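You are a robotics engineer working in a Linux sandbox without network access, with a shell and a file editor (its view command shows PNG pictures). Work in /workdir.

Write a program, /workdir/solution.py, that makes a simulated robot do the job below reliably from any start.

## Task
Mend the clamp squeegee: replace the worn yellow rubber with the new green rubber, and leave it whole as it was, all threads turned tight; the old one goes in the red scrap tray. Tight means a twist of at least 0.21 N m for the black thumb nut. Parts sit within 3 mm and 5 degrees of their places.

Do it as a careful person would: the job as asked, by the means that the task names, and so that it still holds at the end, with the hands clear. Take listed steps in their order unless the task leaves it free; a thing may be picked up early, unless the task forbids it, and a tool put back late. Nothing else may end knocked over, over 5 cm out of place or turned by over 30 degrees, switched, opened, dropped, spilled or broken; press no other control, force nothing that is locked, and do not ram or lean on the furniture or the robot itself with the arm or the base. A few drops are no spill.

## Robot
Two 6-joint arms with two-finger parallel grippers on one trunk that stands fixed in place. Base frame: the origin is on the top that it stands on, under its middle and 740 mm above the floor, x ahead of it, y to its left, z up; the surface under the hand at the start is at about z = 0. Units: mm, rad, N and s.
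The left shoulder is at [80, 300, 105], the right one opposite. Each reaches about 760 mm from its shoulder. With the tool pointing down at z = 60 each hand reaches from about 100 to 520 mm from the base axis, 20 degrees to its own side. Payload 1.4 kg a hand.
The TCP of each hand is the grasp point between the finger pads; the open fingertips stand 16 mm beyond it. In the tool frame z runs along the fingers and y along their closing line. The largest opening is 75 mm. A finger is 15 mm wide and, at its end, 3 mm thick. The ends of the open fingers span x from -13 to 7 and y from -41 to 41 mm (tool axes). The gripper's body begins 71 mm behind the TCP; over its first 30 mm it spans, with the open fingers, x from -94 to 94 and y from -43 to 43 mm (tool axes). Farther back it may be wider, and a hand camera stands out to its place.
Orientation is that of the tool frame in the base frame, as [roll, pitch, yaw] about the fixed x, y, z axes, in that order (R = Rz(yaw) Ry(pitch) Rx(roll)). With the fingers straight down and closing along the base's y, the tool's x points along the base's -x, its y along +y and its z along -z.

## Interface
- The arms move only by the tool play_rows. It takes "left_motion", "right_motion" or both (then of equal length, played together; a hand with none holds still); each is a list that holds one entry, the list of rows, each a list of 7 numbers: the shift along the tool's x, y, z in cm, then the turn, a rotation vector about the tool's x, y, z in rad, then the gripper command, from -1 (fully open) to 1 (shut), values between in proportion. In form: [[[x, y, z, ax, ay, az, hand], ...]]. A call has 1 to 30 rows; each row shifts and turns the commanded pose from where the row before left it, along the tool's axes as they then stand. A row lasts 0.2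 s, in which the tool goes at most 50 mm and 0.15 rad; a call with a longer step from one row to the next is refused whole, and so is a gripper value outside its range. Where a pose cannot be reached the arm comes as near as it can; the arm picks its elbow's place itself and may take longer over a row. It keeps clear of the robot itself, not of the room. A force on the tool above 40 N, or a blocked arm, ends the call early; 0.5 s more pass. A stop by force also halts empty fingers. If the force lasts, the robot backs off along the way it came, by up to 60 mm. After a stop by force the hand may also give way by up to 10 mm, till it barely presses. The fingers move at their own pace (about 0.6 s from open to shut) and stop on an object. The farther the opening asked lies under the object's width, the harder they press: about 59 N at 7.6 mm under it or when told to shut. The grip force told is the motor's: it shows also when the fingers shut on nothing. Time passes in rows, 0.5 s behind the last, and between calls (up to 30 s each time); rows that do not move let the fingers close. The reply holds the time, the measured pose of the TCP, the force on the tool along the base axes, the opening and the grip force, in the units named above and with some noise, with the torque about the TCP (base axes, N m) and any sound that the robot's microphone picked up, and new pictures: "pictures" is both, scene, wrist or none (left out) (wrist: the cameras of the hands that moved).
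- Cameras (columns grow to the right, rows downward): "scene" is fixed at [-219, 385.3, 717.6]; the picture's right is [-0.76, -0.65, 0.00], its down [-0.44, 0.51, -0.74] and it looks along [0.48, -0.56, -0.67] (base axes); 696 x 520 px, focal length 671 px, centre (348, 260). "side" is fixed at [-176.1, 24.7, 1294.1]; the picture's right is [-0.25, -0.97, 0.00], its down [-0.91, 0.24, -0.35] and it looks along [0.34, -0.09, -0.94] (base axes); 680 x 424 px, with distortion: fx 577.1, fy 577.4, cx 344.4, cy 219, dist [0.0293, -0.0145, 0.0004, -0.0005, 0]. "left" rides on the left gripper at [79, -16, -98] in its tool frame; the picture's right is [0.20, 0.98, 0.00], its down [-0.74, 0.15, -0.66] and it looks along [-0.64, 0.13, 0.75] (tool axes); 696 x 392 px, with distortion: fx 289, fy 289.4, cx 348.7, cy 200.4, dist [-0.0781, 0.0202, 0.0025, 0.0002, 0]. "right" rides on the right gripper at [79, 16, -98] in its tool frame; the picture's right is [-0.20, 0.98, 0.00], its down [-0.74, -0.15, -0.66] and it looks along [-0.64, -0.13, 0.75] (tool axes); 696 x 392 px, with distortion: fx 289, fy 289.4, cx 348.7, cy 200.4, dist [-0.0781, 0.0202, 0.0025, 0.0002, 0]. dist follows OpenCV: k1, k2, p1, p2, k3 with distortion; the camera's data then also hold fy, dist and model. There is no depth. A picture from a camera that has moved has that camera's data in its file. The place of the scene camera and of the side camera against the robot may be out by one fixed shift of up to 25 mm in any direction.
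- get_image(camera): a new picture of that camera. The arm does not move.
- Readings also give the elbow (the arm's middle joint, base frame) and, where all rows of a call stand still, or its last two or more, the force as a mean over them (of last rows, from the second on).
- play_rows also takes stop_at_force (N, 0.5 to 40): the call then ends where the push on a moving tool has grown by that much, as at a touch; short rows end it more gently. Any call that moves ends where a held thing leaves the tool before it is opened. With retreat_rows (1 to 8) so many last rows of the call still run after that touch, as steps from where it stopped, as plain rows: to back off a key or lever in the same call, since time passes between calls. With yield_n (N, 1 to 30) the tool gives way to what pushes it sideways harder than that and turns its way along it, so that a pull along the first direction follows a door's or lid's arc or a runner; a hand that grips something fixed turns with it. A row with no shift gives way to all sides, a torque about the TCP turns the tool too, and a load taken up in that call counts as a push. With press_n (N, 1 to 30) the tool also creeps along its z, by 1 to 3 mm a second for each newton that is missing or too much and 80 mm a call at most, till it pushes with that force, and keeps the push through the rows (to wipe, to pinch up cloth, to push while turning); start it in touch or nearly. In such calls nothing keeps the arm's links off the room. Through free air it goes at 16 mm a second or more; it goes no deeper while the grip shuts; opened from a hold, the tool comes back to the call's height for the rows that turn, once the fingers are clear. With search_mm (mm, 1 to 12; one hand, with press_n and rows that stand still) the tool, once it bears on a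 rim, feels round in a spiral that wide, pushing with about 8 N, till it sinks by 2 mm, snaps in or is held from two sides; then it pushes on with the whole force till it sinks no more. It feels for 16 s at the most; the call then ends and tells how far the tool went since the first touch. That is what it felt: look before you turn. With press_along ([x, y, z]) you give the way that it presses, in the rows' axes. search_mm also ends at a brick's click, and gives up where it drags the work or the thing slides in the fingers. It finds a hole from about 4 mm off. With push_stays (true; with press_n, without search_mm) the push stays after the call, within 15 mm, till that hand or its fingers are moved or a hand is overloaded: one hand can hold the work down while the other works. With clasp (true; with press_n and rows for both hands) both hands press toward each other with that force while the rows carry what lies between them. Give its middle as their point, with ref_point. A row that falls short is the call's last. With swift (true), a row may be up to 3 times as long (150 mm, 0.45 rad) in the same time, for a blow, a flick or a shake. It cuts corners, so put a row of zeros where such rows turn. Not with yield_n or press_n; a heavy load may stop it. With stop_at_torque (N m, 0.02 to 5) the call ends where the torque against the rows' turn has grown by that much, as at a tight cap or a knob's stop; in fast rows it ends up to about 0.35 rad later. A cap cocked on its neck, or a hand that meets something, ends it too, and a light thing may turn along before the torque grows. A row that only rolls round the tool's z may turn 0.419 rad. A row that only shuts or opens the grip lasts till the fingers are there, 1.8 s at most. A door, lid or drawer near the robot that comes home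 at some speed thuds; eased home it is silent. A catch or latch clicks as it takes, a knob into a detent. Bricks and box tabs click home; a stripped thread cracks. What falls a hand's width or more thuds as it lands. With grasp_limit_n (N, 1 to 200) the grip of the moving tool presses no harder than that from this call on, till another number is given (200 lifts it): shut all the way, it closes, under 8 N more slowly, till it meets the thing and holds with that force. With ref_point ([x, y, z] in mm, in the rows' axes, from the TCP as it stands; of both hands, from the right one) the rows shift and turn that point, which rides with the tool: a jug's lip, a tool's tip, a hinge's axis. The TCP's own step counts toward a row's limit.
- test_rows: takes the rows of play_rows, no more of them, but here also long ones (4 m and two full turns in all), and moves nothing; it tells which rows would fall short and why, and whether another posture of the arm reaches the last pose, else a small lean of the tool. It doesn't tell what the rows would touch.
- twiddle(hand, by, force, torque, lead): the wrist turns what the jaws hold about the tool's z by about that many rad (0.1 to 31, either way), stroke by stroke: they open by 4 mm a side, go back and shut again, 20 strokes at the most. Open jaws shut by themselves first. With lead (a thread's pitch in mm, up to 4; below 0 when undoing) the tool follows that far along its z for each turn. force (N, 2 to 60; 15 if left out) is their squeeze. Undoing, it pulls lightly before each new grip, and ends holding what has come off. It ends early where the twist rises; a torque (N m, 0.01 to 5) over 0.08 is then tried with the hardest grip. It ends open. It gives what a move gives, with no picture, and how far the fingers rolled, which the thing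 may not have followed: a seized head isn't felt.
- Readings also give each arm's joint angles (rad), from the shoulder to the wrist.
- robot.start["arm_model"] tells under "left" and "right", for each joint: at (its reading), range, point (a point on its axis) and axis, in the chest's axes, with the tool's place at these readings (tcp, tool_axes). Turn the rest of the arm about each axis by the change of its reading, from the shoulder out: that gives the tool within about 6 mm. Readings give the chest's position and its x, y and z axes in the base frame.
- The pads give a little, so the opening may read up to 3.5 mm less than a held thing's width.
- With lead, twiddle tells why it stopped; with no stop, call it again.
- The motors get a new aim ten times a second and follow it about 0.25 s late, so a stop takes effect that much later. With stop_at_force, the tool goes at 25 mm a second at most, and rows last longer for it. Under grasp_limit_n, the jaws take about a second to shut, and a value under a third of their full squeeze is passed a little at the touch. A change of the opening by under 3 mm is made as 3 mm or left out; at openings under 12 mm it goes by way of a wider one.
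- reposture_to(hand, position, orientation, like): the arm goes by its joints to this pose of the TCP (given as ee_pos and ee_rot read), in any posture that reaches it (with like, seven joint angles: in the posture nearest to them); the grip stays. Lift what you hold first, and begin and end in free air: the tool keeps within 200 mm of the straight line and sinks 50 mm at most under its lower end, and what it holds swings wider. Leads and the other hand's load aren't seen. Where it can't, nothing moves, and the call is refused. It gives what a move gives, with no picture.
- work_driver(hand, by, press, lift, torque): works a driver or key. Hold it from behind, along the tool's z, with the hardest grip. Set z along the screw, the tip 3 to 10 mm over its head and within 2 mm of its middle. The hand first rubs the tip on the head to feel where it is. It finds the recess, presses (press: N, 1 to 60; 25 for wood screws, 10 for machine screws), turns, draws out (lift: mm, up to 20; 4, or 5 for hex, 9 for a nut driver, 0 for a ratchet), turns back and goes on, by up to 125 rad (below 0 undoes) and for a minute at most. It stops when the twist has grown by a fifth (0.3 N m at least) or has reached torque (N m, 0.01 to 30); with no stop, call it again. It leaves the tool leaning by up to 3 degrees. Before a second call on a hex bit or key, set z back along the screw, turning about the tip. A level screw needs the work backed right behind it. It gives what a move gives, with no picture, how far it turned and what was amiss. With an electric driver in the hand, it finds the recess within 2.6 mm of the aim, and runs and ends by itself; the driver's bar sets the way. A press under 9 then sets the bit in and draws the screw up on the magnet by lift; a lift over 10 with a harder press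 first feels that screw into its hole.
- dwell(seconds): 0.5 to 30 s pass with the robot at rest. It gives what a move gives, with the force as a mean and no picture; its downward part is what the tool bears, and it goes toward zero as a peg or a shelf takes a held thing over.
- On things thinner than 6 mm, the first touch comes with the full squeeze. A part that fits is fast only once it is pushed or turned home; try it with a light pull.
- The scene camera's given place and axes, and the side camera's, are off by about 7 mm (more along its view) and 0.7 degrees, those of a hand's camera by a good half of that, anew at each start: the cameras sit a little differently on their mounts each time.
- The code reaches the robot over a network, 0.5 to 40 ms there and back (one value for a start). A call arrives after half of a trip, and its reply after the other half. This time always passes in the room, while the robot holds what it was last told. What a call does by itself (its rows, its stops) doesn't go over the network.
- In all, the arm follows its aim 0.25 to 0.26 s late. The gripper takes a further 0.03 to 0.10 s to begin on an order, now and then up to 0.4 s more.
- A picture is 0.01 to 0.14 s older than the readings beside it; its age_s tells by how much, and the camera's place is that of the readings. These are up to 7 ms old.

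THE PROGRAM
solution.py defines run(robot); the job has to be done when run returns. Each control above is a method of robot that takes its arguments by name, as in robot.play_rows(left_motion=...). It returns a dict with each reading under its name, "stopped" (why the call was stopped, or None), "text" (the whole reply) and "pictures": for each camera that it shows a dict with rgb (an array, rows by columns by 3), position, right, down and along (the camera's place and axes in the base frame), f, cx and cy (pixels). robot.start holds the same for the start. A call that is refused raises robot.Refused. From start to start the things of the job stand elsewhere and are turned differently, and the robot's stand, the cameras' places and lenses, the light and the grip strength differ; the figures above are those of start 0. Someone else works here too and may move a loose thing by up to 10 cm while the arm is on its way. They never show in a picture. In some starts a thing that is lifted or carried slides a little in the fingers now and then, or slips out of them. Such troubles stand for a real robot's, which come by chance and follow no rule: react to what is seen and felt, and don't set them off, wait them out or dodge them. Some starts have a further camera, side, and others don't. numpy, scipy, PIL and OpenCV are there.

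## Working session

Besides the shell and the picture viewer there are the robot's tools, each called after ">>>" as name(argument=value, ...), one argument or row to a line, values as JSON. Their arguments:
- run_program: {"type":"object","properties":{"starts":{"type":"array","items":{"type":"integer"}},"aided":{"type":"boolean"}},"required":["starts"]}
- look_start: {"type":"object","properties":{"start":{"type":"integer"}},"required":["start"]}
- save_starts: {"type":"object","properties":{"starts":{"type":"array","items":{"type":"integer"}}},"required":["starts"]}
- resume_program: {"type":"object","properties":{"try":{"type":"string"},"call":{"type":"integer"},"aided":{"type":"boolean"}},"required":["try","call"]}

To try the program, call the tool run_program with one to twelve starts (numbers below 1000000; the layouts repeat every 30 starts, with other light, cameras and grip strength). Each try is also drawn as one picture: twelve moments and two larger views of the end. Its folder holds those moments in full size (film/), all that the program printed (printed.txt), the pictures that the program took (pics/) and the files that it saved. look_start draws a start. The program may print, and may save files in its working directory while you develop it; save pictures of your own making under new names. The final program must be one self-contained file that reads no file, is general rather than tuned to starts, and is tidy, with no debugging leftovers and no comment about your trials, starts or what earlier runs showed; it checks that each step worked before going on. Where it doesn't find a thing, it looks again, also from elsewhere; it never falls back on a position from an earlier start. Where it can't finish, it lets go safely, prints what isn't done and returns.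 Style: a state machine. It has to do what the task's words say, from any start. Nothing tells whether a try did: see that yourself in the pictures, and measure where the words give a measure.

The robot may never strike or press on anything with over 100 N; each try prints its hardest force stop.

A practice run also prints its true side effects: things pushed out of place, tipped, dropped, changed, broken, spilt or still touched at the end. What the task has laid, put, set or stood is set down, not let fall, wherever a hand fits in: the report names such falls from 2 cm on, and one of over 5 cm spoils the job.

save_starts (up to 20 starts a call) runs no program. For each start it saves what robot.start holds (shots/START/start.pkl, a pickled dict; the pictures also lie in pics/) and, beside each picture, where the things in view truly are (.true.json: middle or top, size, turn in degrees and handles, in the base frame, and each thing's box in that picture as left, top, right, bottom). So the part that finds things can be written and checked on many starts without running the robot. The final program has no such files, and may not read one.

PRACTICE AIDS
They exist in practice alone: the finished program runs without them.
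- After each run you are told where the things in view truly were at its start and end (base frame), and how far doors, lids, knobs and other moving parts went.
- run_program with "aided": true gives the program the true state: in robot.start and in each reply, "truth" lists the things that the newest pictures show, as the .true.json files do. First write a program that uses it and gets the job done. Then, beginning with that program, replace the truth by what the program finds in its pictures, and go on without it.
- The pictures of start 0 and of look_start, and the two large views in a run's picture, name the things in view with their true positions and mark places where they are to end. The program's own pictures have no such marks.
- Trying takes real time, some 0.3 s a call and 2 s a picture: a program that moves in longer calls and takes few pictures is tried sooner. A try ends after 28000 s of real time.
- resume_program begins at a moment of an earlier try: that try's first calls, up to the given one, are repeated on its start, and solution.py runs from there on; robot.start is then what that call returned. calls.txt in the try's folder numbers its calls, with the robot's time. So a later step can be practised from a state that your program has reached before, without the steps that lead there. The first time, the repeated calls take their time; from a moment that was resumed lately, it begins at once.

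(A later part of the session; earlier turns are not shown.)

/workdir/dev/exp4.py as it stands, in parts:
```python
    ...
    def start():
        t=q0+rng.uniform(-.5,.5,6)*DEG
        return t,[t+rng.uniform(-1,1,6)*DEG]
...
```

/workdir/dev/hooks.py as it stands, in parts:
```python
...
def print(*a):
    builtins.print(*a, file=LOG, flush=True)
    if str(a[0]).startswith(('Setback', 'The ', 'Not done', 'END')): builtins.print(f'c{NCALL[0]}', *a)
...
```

```bash
cd /workdir/dev && python3 - <<'EOF'
import pickle,numpy as np,glob
for n in (101,94,11,4):
    s=pickle.load(open(f'/workdir/shots/{n}/start.pkl','rb')); print(n,s['arm_model']['right']['range'])
for d in sorted(glob.glob('/workdir/runs/02[03478]_*')):
    P=[(pickle.load(open(f,'rb')),f) for f in sorted(glob.glob(d+'/fit/*.pkl'))]
    o=[(f[-7:-4],p['side'][0],round(float(p['joints'][3]),3),round(float(p['joints'][5]),3),p['tool'][:3,3].round().astype(int).tolist()) for p,f in P if p['joints'][3]>1.44 or abs(p['joints'][5])>1.95]
    if o: print(d[14:],o[:4])
EOF
grep -E " c(170|171|172|174|175|259|260|261|262) " ../runs/028_start101/log.txt | cut -c1-140
```

```text
101 [[-2.58309, 3.01942], [-1.53589, 2.05949], [0.0, 0.0], [0.03491, 3.05433], [-1.53589, 1.53589], [0.03491, 3.10669], [-2.05949, 2.05949]]
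94 [[-2.58309, 3.01942], [-1.53589, 2.05949], [0.0, 0.0], [0.03491, 3.05433], [-1.53589, 1.53589], [0.03491, 3.10669], [-2.05949, 2.05949]]
11 [[-2.58309, 3.01942], [-1.53589, 2.05949], [0.0, 0.0], [0.03491, 3.05433], [-1.53589, 1.53589], [0.03491, 3.10669], [-2.05949, 2.05949]]
4 [[-2.58309, 3.01942], [-1.53589, 2.05949], [0.0, 0.0], [0.03491, 3.05433], [-1.53589, 1.53589], [0.03491, 3.10669], [-2.05949, 2.05949]]
020_start14 [('137', 'r', 1.445, 0.054, [-20, 59, 126])]
020_start16 [('140', 'r', 1.45, 0.052, [-20, 59, 127])]
020_start17 [('064', 'r', 1.217, 2.019, [10, -55, 82])]
020_start33 [('132', 'r', 1.481, 0.013, [-19, 59, 125])]
020_start41 [('001', 'r', 1.446, 0.074, [-33, -11, 128]), ('155', 'r', 1.465, 0.083, [-22, 61, 124])]
020_start42 [('124', 'r', 1.499, -0.01, [-18, 57, 126])]
023_start19 [('071', 'l', 1.453, 0.533, [-33, 309, 125])]
023_start32 [('023', 'r', 1.151, -2.024, [-50, 24, 80]), ('024', 'r', 1.029, -2.022, [-50, 21, 49]), ('025', 'r', 0.926, -2.02, [-51, 21, 28]), ('026', 'r', 0.927, -2.02, [-51, 21, 28])]
023_start34 [('032', 'r', 1.506, 0.246, [25, -35, 83]), ('034', 'r', 1.506, 0.254, [24, -37, 83]), ('035', 'r', 1.506, 0.254, [24, -38, 80]), ('036', 'r', 1.48, 0.261, [18, -37, 60])]
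023_start38 [('090', 'r', 1.452, 0.021, [-96, 127, 128]), ('091', 'r', 1.452, 0.021, [-96, 127, 128]), ('092', 'r', 1.448, -0.611, [-97, 136, 123]), ('191', 'r', 1.459, 0.043, [-20, 57, 124])]
023_start39 [('093', 'r', 1.503, -1.145, [-33, -38, 79]), ('158', 'r', 1.453, -0.062, [-20, 49, 126]), ('159', 'r', 1.453, -0.062, [-20, 49, 126]), ('231', 'r', 1.458, -0.036, [-21, 61, 124])]
023_start43 [('143', 'r', 1.442, -0.026, [-24, 46, 127]), ('144', 'r', 1.442, -0.026, [-24, 46, 127]), ('181', 'r', 1.462, 0.008, [-18, 57, 126])]
023_start44 [('028', 'r', 1.463, -0.427, [-16, 76, 126]), ('029', 'r', 1.463, -0.427, [-16, 76, 126])]
023_start45 [('164', 'r', 1.105, -2.026, [-50, 29, 80]), ('165', 'r', 0.979, -2.029, [-50, 30, 48]), ('166', 'r', 0.899, -2.026, [-50, 31, 29]), ('167', 'r', 0.893, -2.029, [-50, 32, 28])]
023_start47 [('033', 'r', 1.123, -1.996, [-49, 31, 80]), ('034', 'r', 0.999, -1.973, [-48, 30, 50]), ('035', 'r', 0.904, -1.96, [-48, 31, 27]), ('043', 'r', 1.492, -0.341, [-69, 15, 72])]
024_start60 [('021', 'r', 1.135, -1.977, [-47, 34, 80]), ('022', 'r', 1.047, -1.951, [-46, 34, 51]), ('095', 'l', 1.461, 0.02, [-94, 126, 126])]
024_start61 [('038', 'r', 1.494, -0.416, [-68, 18, 75]), ('160', 'r', 0.751, -1.973, [-48, 27, 31]), ('161', 'r', 0.748, -1.973, [-49, 29, 31]), ('162', 'r', 0.748, -1.975, [-48, 29, 31])]
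024_start62 [('154', 'r', 0.972, -2.02, [-55, 29, 80]), ('155', 'r', 0.864, -2.007, [-54, 30, 53]), ('156', 'r', 0.752, -2.029, [-48, 31, 31]), ('157', 'r', 0.752, -2.029, [-48, 31, 31])]
024_start63 [('183', 'r', 1.486, 0.023, [-22, 59, 125])]
024_start68 [('064', 'r', 1.478, -1.079, [3, -19, 80]), ('065', 'r', 1.478, -1.073, [1, -15, 76]), ('068', 'r', 1.506, -1.054, [-4, -16, 105]), ('069', 'r', 1.502, -0.55, [-24, -266, 100])]
024_start69 [('145', 'r', 1.459, -0.033, [-22, 60, 124])]
024_start70 [('110', 'r', 1.506, 1.869, [-24, -33, 82]), ('111', 'r', 1.459, 1.868, [-24, -35, 54]), ('119', 'r', 1.506, 1.846, [-21, -35, 79]), ('120', 'r', 1.504, 1.83, [-19, -33, 51])]
024_start71 [('210', 'r', 1.476, 0.075, [-17, 64, 126])]
027_start72 [('122', 'r', 1.49, 0.005, [-20, 61, 125])]
027_start73 [('118', 'r', 1.467, 0.005, [-18, 58, 123])]
027_start75 [('065', 'r', 1.505, -1.075, [-31, -37, 81])]
027_start90 [('063', 'l', 1.45, 0.012, [-97, 121, 126])]
027_start93 [('129', 'r', 1.474, 0.014, [-19, 58, 125])]
028_start100 [('086', 'r', 1.504, -0.971, [-32, -20, 81]), ('087', 'r', 1.443, -0.981, [-34, -22, 54])]
028_start101 [('047', 'r', 0.608, -1.988, [-64, 53, 79]), ('048', 'r', 0.498, -1.987, [-64, 52, 50]), ('049', 'r', 0.629, -1.988, [-66, 55, 82]), ('050', 'r', 0.632, -1.989, [-68, 56, 80])]
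028_start102 [('021', 'r', 1.478, -0.023, [-19, 55, 125]), ('182', 'r', 1.506, -0.528, [-60, 25, 79]), ('183', 'r', 1.506, -0.523, [-59, 25, 50]), ('184', 'r', 1.506, -0.516, [-62, 15, 37])]
028_start103 [('138', 'r', 1.465, 0.009, [-21, 59, 125])]
028_start104 [('013', 'r', 0.498, -1.984, [-59, -72, 30]), ('014', 'r', 0.498, -1.984, [-59, -72, 31]), ('015', 'r', 0.538, -1.986, [-59, -72, 38]), ('016', 'r', 0.538, -1.986, [-59, -72, 38])]
028_start95 [('188', 'r', 1.455, -0.465, [-74, 26, 80])]
028_start98 [('134', 'r', 1.448, 0.03, [-22, 49, 122]), ('137', 'r', 1.506, -0.559, [-64, 53, 80]), ('138', 'r', 1.506, -0.533, [-64, 57, 49]), ('139', 'r', 1.484, -0.531, [-65, 46, 31])]
028_start99 [('015', 'r', 0.536, -1.974, [-57, -62, 29]), ('100', 'r', 1.445, -0.426, [-128, 209, 74]), ('134', 'r', 1.506, -0.604, [-68, -23, 80])]
541 c170 r pick/travel (-64.1 52.9 80.9 | -1.1 32.4 176.8) d (-0.3 1.1 0.8 | -0.3 0.4 -1.6) F [-0.1  0.6 -0.4] Mz -0.09 w 43.0 0.1  
545 c171 r pick/align (-63.9 52.2 50.2 | -0.4 32.0 177.0) d (0.0 1.7 -0.5 | 0.3 -0.1 -1.2) F [-0.1 -0.3  0. ] Mz -0.06 w 43.0 0.0  
547 c172 r pick/align (-59.2 51.7 42.0 | -0.9 32.1 176.2) d (0.1 2.1 11.8 | -0.2 -0.2 -1.4) F [-0.1  1.1  0.8] Mz -0.12 w 43.0 0.0 STOP fell
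552 c174 r pick/travel (-66.3 55.5 81.9 | -0.4 32.3 177.8) d (0.7 -1.6 2.6 | -0.2 0.2 -0.5) F [ 0.   1.7 -0.6] Mz -0.09 w 43.0 0.0  
553 c175 r pick/align (-65.6 54.9 81.6 | -0.5 32.3 177.6) d (-15.3 -1.1 26.8 | -0.1 0.2 -0.7) F [0.2 1.1 0.3] Mz -0.09 w 43.0 0.0 STOP fell 
811 c259 r pick/travel (-47.6 -43.1 78.3 | -0.4 19.0 32.5) d (5.1 2.6 1.3 | 0.1 -1.7 -0.1) F [-0.9 -0.6  0.4] Mz 0.02 w 43.2 0.1  
815 c260 r pick/align (-45.6 -48.1 42.9 | -0.4 24.9 32.6) d (5.6 -3.1 -2.9 | -0.2 -1.2 0.1) F [-0.1 -0.2 -1.1] Mz 0.0 w 43.2 0.1  
817 c261 r pick/align (-51.0 -47.5 42.3 | -0.2 25.7 32.3) d (2.0 0.3 -5.3 | 0.1 -0.3 -0.1) F [ 0.8  1.1 -0.7] Mz 0.02 w 43.2 0.2 STOP fell s
818 c262 r empty_hand/open_and_rise (-53.1 -48.2 47.4 | -0.3 25.2 32.4) d (9.4 0.7 -30.7 | 0.1 5.0 0.1) F [-0.2  0.7 -0.2] Mz -0.01 w 43.2 0
```

```bash
cd /workdir/dev && ls && wc -l src/* && cat src/a_geom.py src/b_vision.py
```

```text
an1.py
an2.py
an3.py
an4.py
an5.py
an6.py
base0.py
brief.sh
build.sh
conv.py
core.py
dbg.py
dimfit.py
e1.py
ed.py
exp1.py
exp2.py
exp3.py
exp4.py
exp5.py
exp6.py
expbase.py
flip.pkl
hooks.py
kin.py
mk_ep.py
mont.py
moved.py
off.py
seg.sh
src
src_v1
src_v2a
src_v2b
src_v2c
src_v2d
stress.py
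t1.py
t2.py
t3.py
t4.py
t_cast.py
t_col.py
t_col2.py
t_ep.py
t_l.py
t_lim.py
t_merit.py
t_nut.py
t_plan.py
t_reg.py
t_s.py
t_search.py
t_slide.py
t_sv.py
t_true.py
t_u.py
t_v.py
vis0.py
vis1.py
x1.py
x2.py
x3.py
  117 src/a_geom.py
  199 src/b_vision.py
  294 src/c_things.py
  273 src/d_arm.py
  306 src/e_scene.py
  305 src/f_handling.py
  351 src/g_job.py
 1845 total
"""Mend the clamp squeegee: swap its worn yellow rubber for the new green one.

All places are kept in the board's frame: the origin lies on the table top, under the middle
between the two studs; x points to the handle's grip, y along the studs, z up (mm, rad).
The hand cameras tie the arms to that frame by fitting the parts' outlines to their pictures.
"""
from collections import namedtuple
from contextlib import suppress
from enum import Enum
from itertools import islice, product

import cv2
import numpy as np
from scipy import ndimage
from scipy.linalg import block_diag
from scipy.spatial import ConvexHull
from scipy.spatial.transform import Rotation

DEG = np.pi / 180


class Setback(Exception):
    """A step did not work out; `thing` is what has to be looked for before it is tried again."""

    def __init__(self, trouble, thing=None):
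        super().__init__(f'the {thing.name} {trouble}' if thing else trouble)
        self.thing = thing


# ---------------------------------------------------------------- rigid transforms

def rigid(position, rotation):
    pose = np.eye(4)
    pose[:3, :3], pose[:3, 3] = rotation, position
    return pose


def from_twist(twist):
    return rigid(twist[:3], cv2.Rodrigues(np.array(twist[3:], float))[0])


def to_twist(pose):
    return np.r_[pose[:3, 3], Rotation.from_matrix(pose[:3, :3]).as_rotvec()]


def at(x=0.0, y=0.0, z=0.0, yaw=0.0):
    return from_twist([x, y, z, 0, 0, yaw])


def leaned(angle):
    """A turn that tips the z axis toward x."""
    return from_twist([0, 0, 0, 0, angle, 0])


def inv(pose):
    return rigid(-pose[:3, :3].T @ pose[:3, 3], pose[:3, :3].T)


def adjoint(pose):
    """The matrix that turns a twist in the pose's own axes into one in the outer axes."""
    rotation = pose[:3, :3]
    return np.block([[rotation, np.cross(pose[:3, 3], rotation.T).T], [np.zeros((3, 3)), rotation]])


def spread(pose, xy, z, tilt, yaw):
    """A covariance of a pose, from deviations along the outer axes in mm and degrees."""
    axes = np.kron(np.eye(2), pose[:3, :3])
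    return axes.T @ np.diag(np.square([xy, xy, z, tilt * DEG, tilt * DEG, yaw * DEG]) + 1e-10) @ axes


def apply(pose, points):
    return np.asarray(points) @ pose[:3, :3].T + pose[:3, 3]


def yaw_of(pose):
    return np.arctan2(pose[1, 0] - pose[0, 1], pose[0, 0] + pose[1, 1])


def tilt_of(pose):
    return np.arccos(np.clip(pose[2, 2], -1, 1))


def slant_of(pose):
    """0 where its z axis is upright or level, 1 half way between."""
    return abs(np.sin(2 * tilt_of(pose)))


def tipped(pose):
    """How far its z axis is tipped toward x; upside down counts as tipped that way."""
    return wrap(np.arctan2(pose[0, 2], pose[2, 2]) - 1) + 1


def raised(pose, height):
    """The pose, lifted to that height if it is lower."""
    return at(z=max(0.0, height - pose[2, 3])) @ pose


def wrap(angle):
    return (angle + np.pi) % (2 * np.pi) - np.pi


def norm(vectors):
    return np.linalg.norm(vectors, axis=-1)


def unit(vectors):
    return vectors / norm(vectors)[..., None]


def count_near(pose, others):
    """How many of the other poses are all but the same as this one."""
    return sum(norm(to_twist(inv(other) @ pose) * [1, 1, 1, 40, 40, 40]) < 6 for other in others)


DOWN = np.diag([-1.0, 1.0, -1.0, 1.0])   # the tool pointing down, its camera looking along +x


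# ---------------------------------------------------------------- pictures

def ramp(value, zero, one):
    return np.clip((value - zero) / (one - zero), 0, 1)


def chroma(rgb):
    return norm(np.log((rgb + 4) / (rgb[..., 1:2] + 4)))


def looks_like(rgb, material, level):
    """How well colours match a material (0 to 1); '~name' stands for anything else."""
    if material[0] == '~':
        return 1 - looks_like(rgb, material[1:], level)
    green = rgb[..., 1] + 4
    r, b, light = np.log((rgb[..., 0] + 4) / green), np.log((rgb[..., 2] + 4) / green), green / level
    ruddy = r + 0.45 * b
    if material == 'wood':
        return (ramp(r, .02, .08) * ramp(ruddy, .14, .07) * ramp(b, -.12, -.2)
                * ramp(b, -.8, -.62) * ramp(light, .35, .55))
    if material == 'mat':
        return ramp(r, .02, -.06) * ramp(r, -.45, -.3)
    if material == 'green':
        return ramp(r, -.18, -.3) * ramp(r + b, -.42, -.56)
    if material == 'red':
        return ramp(r, .5, .7) * ramp(b, -.6, -.45)
    if material == 'yellow':
        return ramp(b, -.48, -.62) * ramp(r, .42, .32) * ramp(r, 0, .1) * ramp(light, .35, .5)
    if material == 'brown':
        return ramp(ruddy, .04, .1) * ramp(r, .7, .55) * ramp(light, .85, .65)
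    if material == 'black':
        return ramp(light, .62, .42) * ramp(ruddy, .12, .06) * ramp(r, -.2, -.1)
    if material == 'metal':
        return ramp(b, -.24, -.12) * ramp(abs(r - .02), .16, .09) * ramp(light, .3, .45)
    if material == 'greyish':
        return ramp(b, -.34, -.24) * ramp(r, -.14, -.04) * ramp(r, .32, .22)
    if material == 'dark':   # black, or grey where it shines
        return np.maximum(looks_like(rgb, 'black', level), looks_like(rgb, 'metal', level) * ramp(light, .95, .75))
    return np.ones_like(green)


class View:
    """One picture with its lens; `hidden` marks the pixels that the fingers cover."""

    def __init__(self, picture):
        self.rgb = picture['rgb'].astype(np.float32)
        self.size = np.array(self.rgb.shape[1::-1])
        self.focal = np.array([picture['f'], picture.get('fy', picture['f'])])
        self.centre = np.array([picture['cx'], picture['cy']])
        self.dist = picture.get('dist', np.zeros(5))
        axes = np.array([picture['right'], picture['down'], picture['along']]).T
        self.told_pose = rigid(picture['position'], Rotation.from_matrix(axes).as_matrix())
        self.hidden = np.zeros(self.rgb.shape[:2], np.uint8)
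        self.level = 160.0

    def project(self, points):
        """Pixels of points given in the camera's axes."""
        xy = np.clip(points[..., :2] / np.maximum(points[..., 2:], 1e-3), -2, 2)
        x, y = xy[..., 0], xy[..., 1]
        k1, k2, p1, p2, k3 = self.dist
        r2 = x * x + y * y
        radial = 1 + r2 * (k1 + r2 * (k2 + r2 * k3))
        bent = [x * radial + 2 * p1 * x * y + p2 * (r2 + 2 * x * x),
                y * radial + 2 * p2 * x * y + p1 * (r2 + 2 * y * y)]
        return np.stack(bent, axis=-1) * self.focal + self.centre

    def colours(self, pixels):
        return cv2.remap(self.rgb, pixels.astype(np.float32), None, cv2.INTER_LINEAR,
                         borderMode=cv2.BORDER_REPLICATE)

    def sees(self, pixels):
        return cv2.remap(self.hidden, pixels.astype(np.float32), None, cv2.INTER_NEAREST,
                         borderMode=cv2.BORDER_CONSTANT, borderValue=255) == 0

    def hide_beyond(self, camera, area):
        """Hide whatever does not show against that area of the table."""
        xs, ys = np.arange(*area[:2], 3.0), np.arange(*area[2:], 3.0)
        points = apply(inv(camera), np.dstack([*np.meshgrid(xs, ys), np.zeros((len(ys), len(xs)))]))
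        columns, rows = self.project(points[points[..., 2] > 20]).T
        shown = np.histogram2d(rows, columns, [np.arange(size + 1) for size in self.size[::-1]])[0]
        self.hidden[~ndimage.maximum_filter(shown > 0, 9)] = 255

    def find_edges(self, pixels, normals, inner, outer, window):
        """Offset along each normal to the best edge from `inner` to `outer`, its quality and its contrast."""
        steps = np.arange(-window - 3, window + 3.01, 0.5)
        line = pixels[:, None] + steps[None, :, None] * normals[:, None]
        across = (normals[:, ::-1] * [-1, 1])[:, None]
        profile = sum(self.colours(line + shift * across) for shift in (-1.2, 0, 1.2)) / 3
        seen = self.sees(line)
        smooth = ndimage.uniform_filter1d(profile, 3, axis=1)
        inside, outside = smooth[:, 2:-10], smooth[:, 10:-2]
        change = (outside - inside) / (norm(outside - inside)[..., None] + 1e-6)
        slope = 2 * ndimage.gaussian_filter1d(profile, 1.4, axis=1, order=1)
        before, here, after = [(slope[:, 6 + k:len(steps) - 6 + k] * change).sum(2) for k in (-1, 0, 1)]
        if outer == 'lighter':
            beyond = ramp(outside[..., 1] / (inside[..., 1] + 1), 1.08, 1.25)
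        else:
            beyond = looks_like(outside, outer, self.level)
        within = looks_like(inside, inner, self.level)
        if inner in ('yellow', 'green', 'red'):   # paled by a sheen, they still outdo the tint of what lies beyond
            tint = (inside + 4) / (outside + 4)
            within = np.maximum(within, 0.6 * looks_like(inside * tint / tint[..., 1:2], inner, self.level))
        elif (inner, outer) == ('metal', 'any'):   # tinted by what it mirrors, it is still greyer than that
            within = np.maximum(within, 0.6 * ramp(chroma(inside), 0.42, 0.3) * ramp(chroma(outside) - chroma(inside), 0, 0.06))
        quality = (within * beyond
                   * ramp(here / ramp(inside.max(2), -60, 100), 1.5, 6) * (here >= before) * (here > after)
                   * (seen[:, 2:-10] & seen[:, 6:-6] & seen[:, 10:-2]))
        offsets = steps[6:-6]
        contrast = quality * np.sqrt(np.maximum(here, 0))
        best = np.arange(len(pixels)), np.argmax(contrast * (1 - 0.4 * (offsets / window) ** 2), axis=1)
        fine = 0.25 * (after - before)[best] / np.maximum((2 * here - before - after)[best], 1e-6)
        return offsets[best[1]] + np.clip(fine, -0.25, 0.25), quality[best], contrast[best]


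class Shape:
    """A convex solid or flat face whose outline shows as an edge from `inner` to `outer`.

    A face shows only on the side from which its corners run anticlockwise; a hole not from a low angle.
    """

    def __init__(self, vertices, inner=None, outer='any', noise=0.5, kind='side', hollow=False):
        self.vertices = np.array(vertices, float)
        self.inner, self.outer, self.noise, self.kind = inner, outer, noise, kind
        self.middle = self.vertices.mean(axis=0)
        self.flat = np.linalg.matrix_rank(self.vertices - self.middle, 1e-6) < 3
        self.hollow, self.solid = hollow, not (self.flat or hollow)
        if self.flat:
            order = np.arange(len(self.vertices))
            self.edges = np.c_[order, np.roll(order, -1)]
            self.normal = unit(np.cross(*np.diff(self.vertices[:3], axis=0)))
            return
        hull = ConvexHull(self.vertices)
        self.planes = hull.equations
        self.walls = np.unique(self.planes.round(6), axis=0)
        creases = [(np.delete(corners, k), (face, other))
                   for face, corners in enumerate(hull.simplices)
                   for k, other in enumerate(hull.neighbors[face])
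                   if other > face and abs(self.planes[face] - self.planes[other]).max() > 1e-6]
        self.edges, self.faces = map(np.array, zip(*creases))

    def outline(self, view, pose):
        """Points on the outline as seen with `pose` in the camera, their pixels and normals."""
        eye = inv(pose)[:, 3]
        if self.flat:
            facing = self.normal @ unit(eye[:3] - self.middle) > 0.35 * (self.kind == 'hole')
            edges = self.edges if facing else self.edges[:0]
        else:
            facing = self.planes @ eye > 0
            edges = self.edges[facing[self.faces[:, 0]] != facing[self.faces[:, 1]]]
        first, last = self.vertices[edges[:, 0]], self.vertices[edges[:, 1]]
        counts = np.ceil(norm(last - first) / 0.7).astype(int)
        edge = np.repeat(np.arange(len(edges)), counts)
        rank = np.arange(len(edge)) - (np.cumsum(counts) - counts)[edge] + 0.5
        step = (last - first)[edge] / counts[edge, None]
        points = first[edge] + rank[:, None] * step
        pixels = view.project(apply(pose, points))
        along = view.project(apply(pose, points + step)) - pixels
        in_picture = (apply(pose, points)[:, 2] > 20) & ((pixels > 3) & (pixels < view.size - 4)).all(1)
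        length = norm(along) * in_picture
        spacing = np.clip(length.sum() / 24, 1, 4)
        keep = np.diff(np.cumsum(length) // spacing, prepend=0) > 0
        points, pixels = points[keep], pixels[keep]
        normals = along[keep, ::-1] * [-1, 1] / length[keep, None]
        outward = pixels - view.project(apply(pose, points + 0.01 * (self.middle - points)))
        return points, pixels, normals * np.sign((normals * outward).sum(1))[:, None]

    def covers(self, eye, points, margin):
        """Which of the points this solid, grown by `margin`, hides from the eye."""
        height = self.walls[:, :3] @ eye + self.walls[:, 3] - margin
        rate = (points - eye) @ self.walls[:, :3].T
        cut = -height / np.where(abs(rate) < 1e-9, 1e-9, rate)
        enter, leave = np.where(rate < 0, cut, 0).max(1), np.where(rate >= 0, cut, 9).min(1)
        return (enter < leave) & (enter < 1)


def box(x0, x1, y0, y1, z0, z1, radius=0.0):
    corners = np.array([(x, y, z) for x in (x0 + radius, x1 - radius)
                        for y in (y0 + radius, y1 - radius) for z in (z0 + radius, z1 - radius)])
    if not radius:
        return corners
    angles = np.linspace(0, np.pi / 2, 5)
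    octant = np.unique(np.round([(np.cos(e) * np.cos(a), np.cos(e) * np.sin(a), np.sin(e))
                                 for e in angles for a in angles], 9), axis=0)
    return np.vstack([c + radius * octant * np.sign(c - corners.mean(0)) for c in corners])


def rectangle(x0, x1, y0, y1, z):
    return [(x0, y0, z), (x1, y0, z), (x1, y1, z), (x0, y1, z)]


def circle(x, y, z, radius):
    angles = np.arange(24) * np.pi / 12
    return np.c_[x + radius * np.cos(angles), y + radius * np.sin(angles), np.full(24, z)]


def cylinder(x, y, z0, z1, radius):
    return np.vstack([circle(x, y, z0, radius), circle(x, y, z1, radius)])
```

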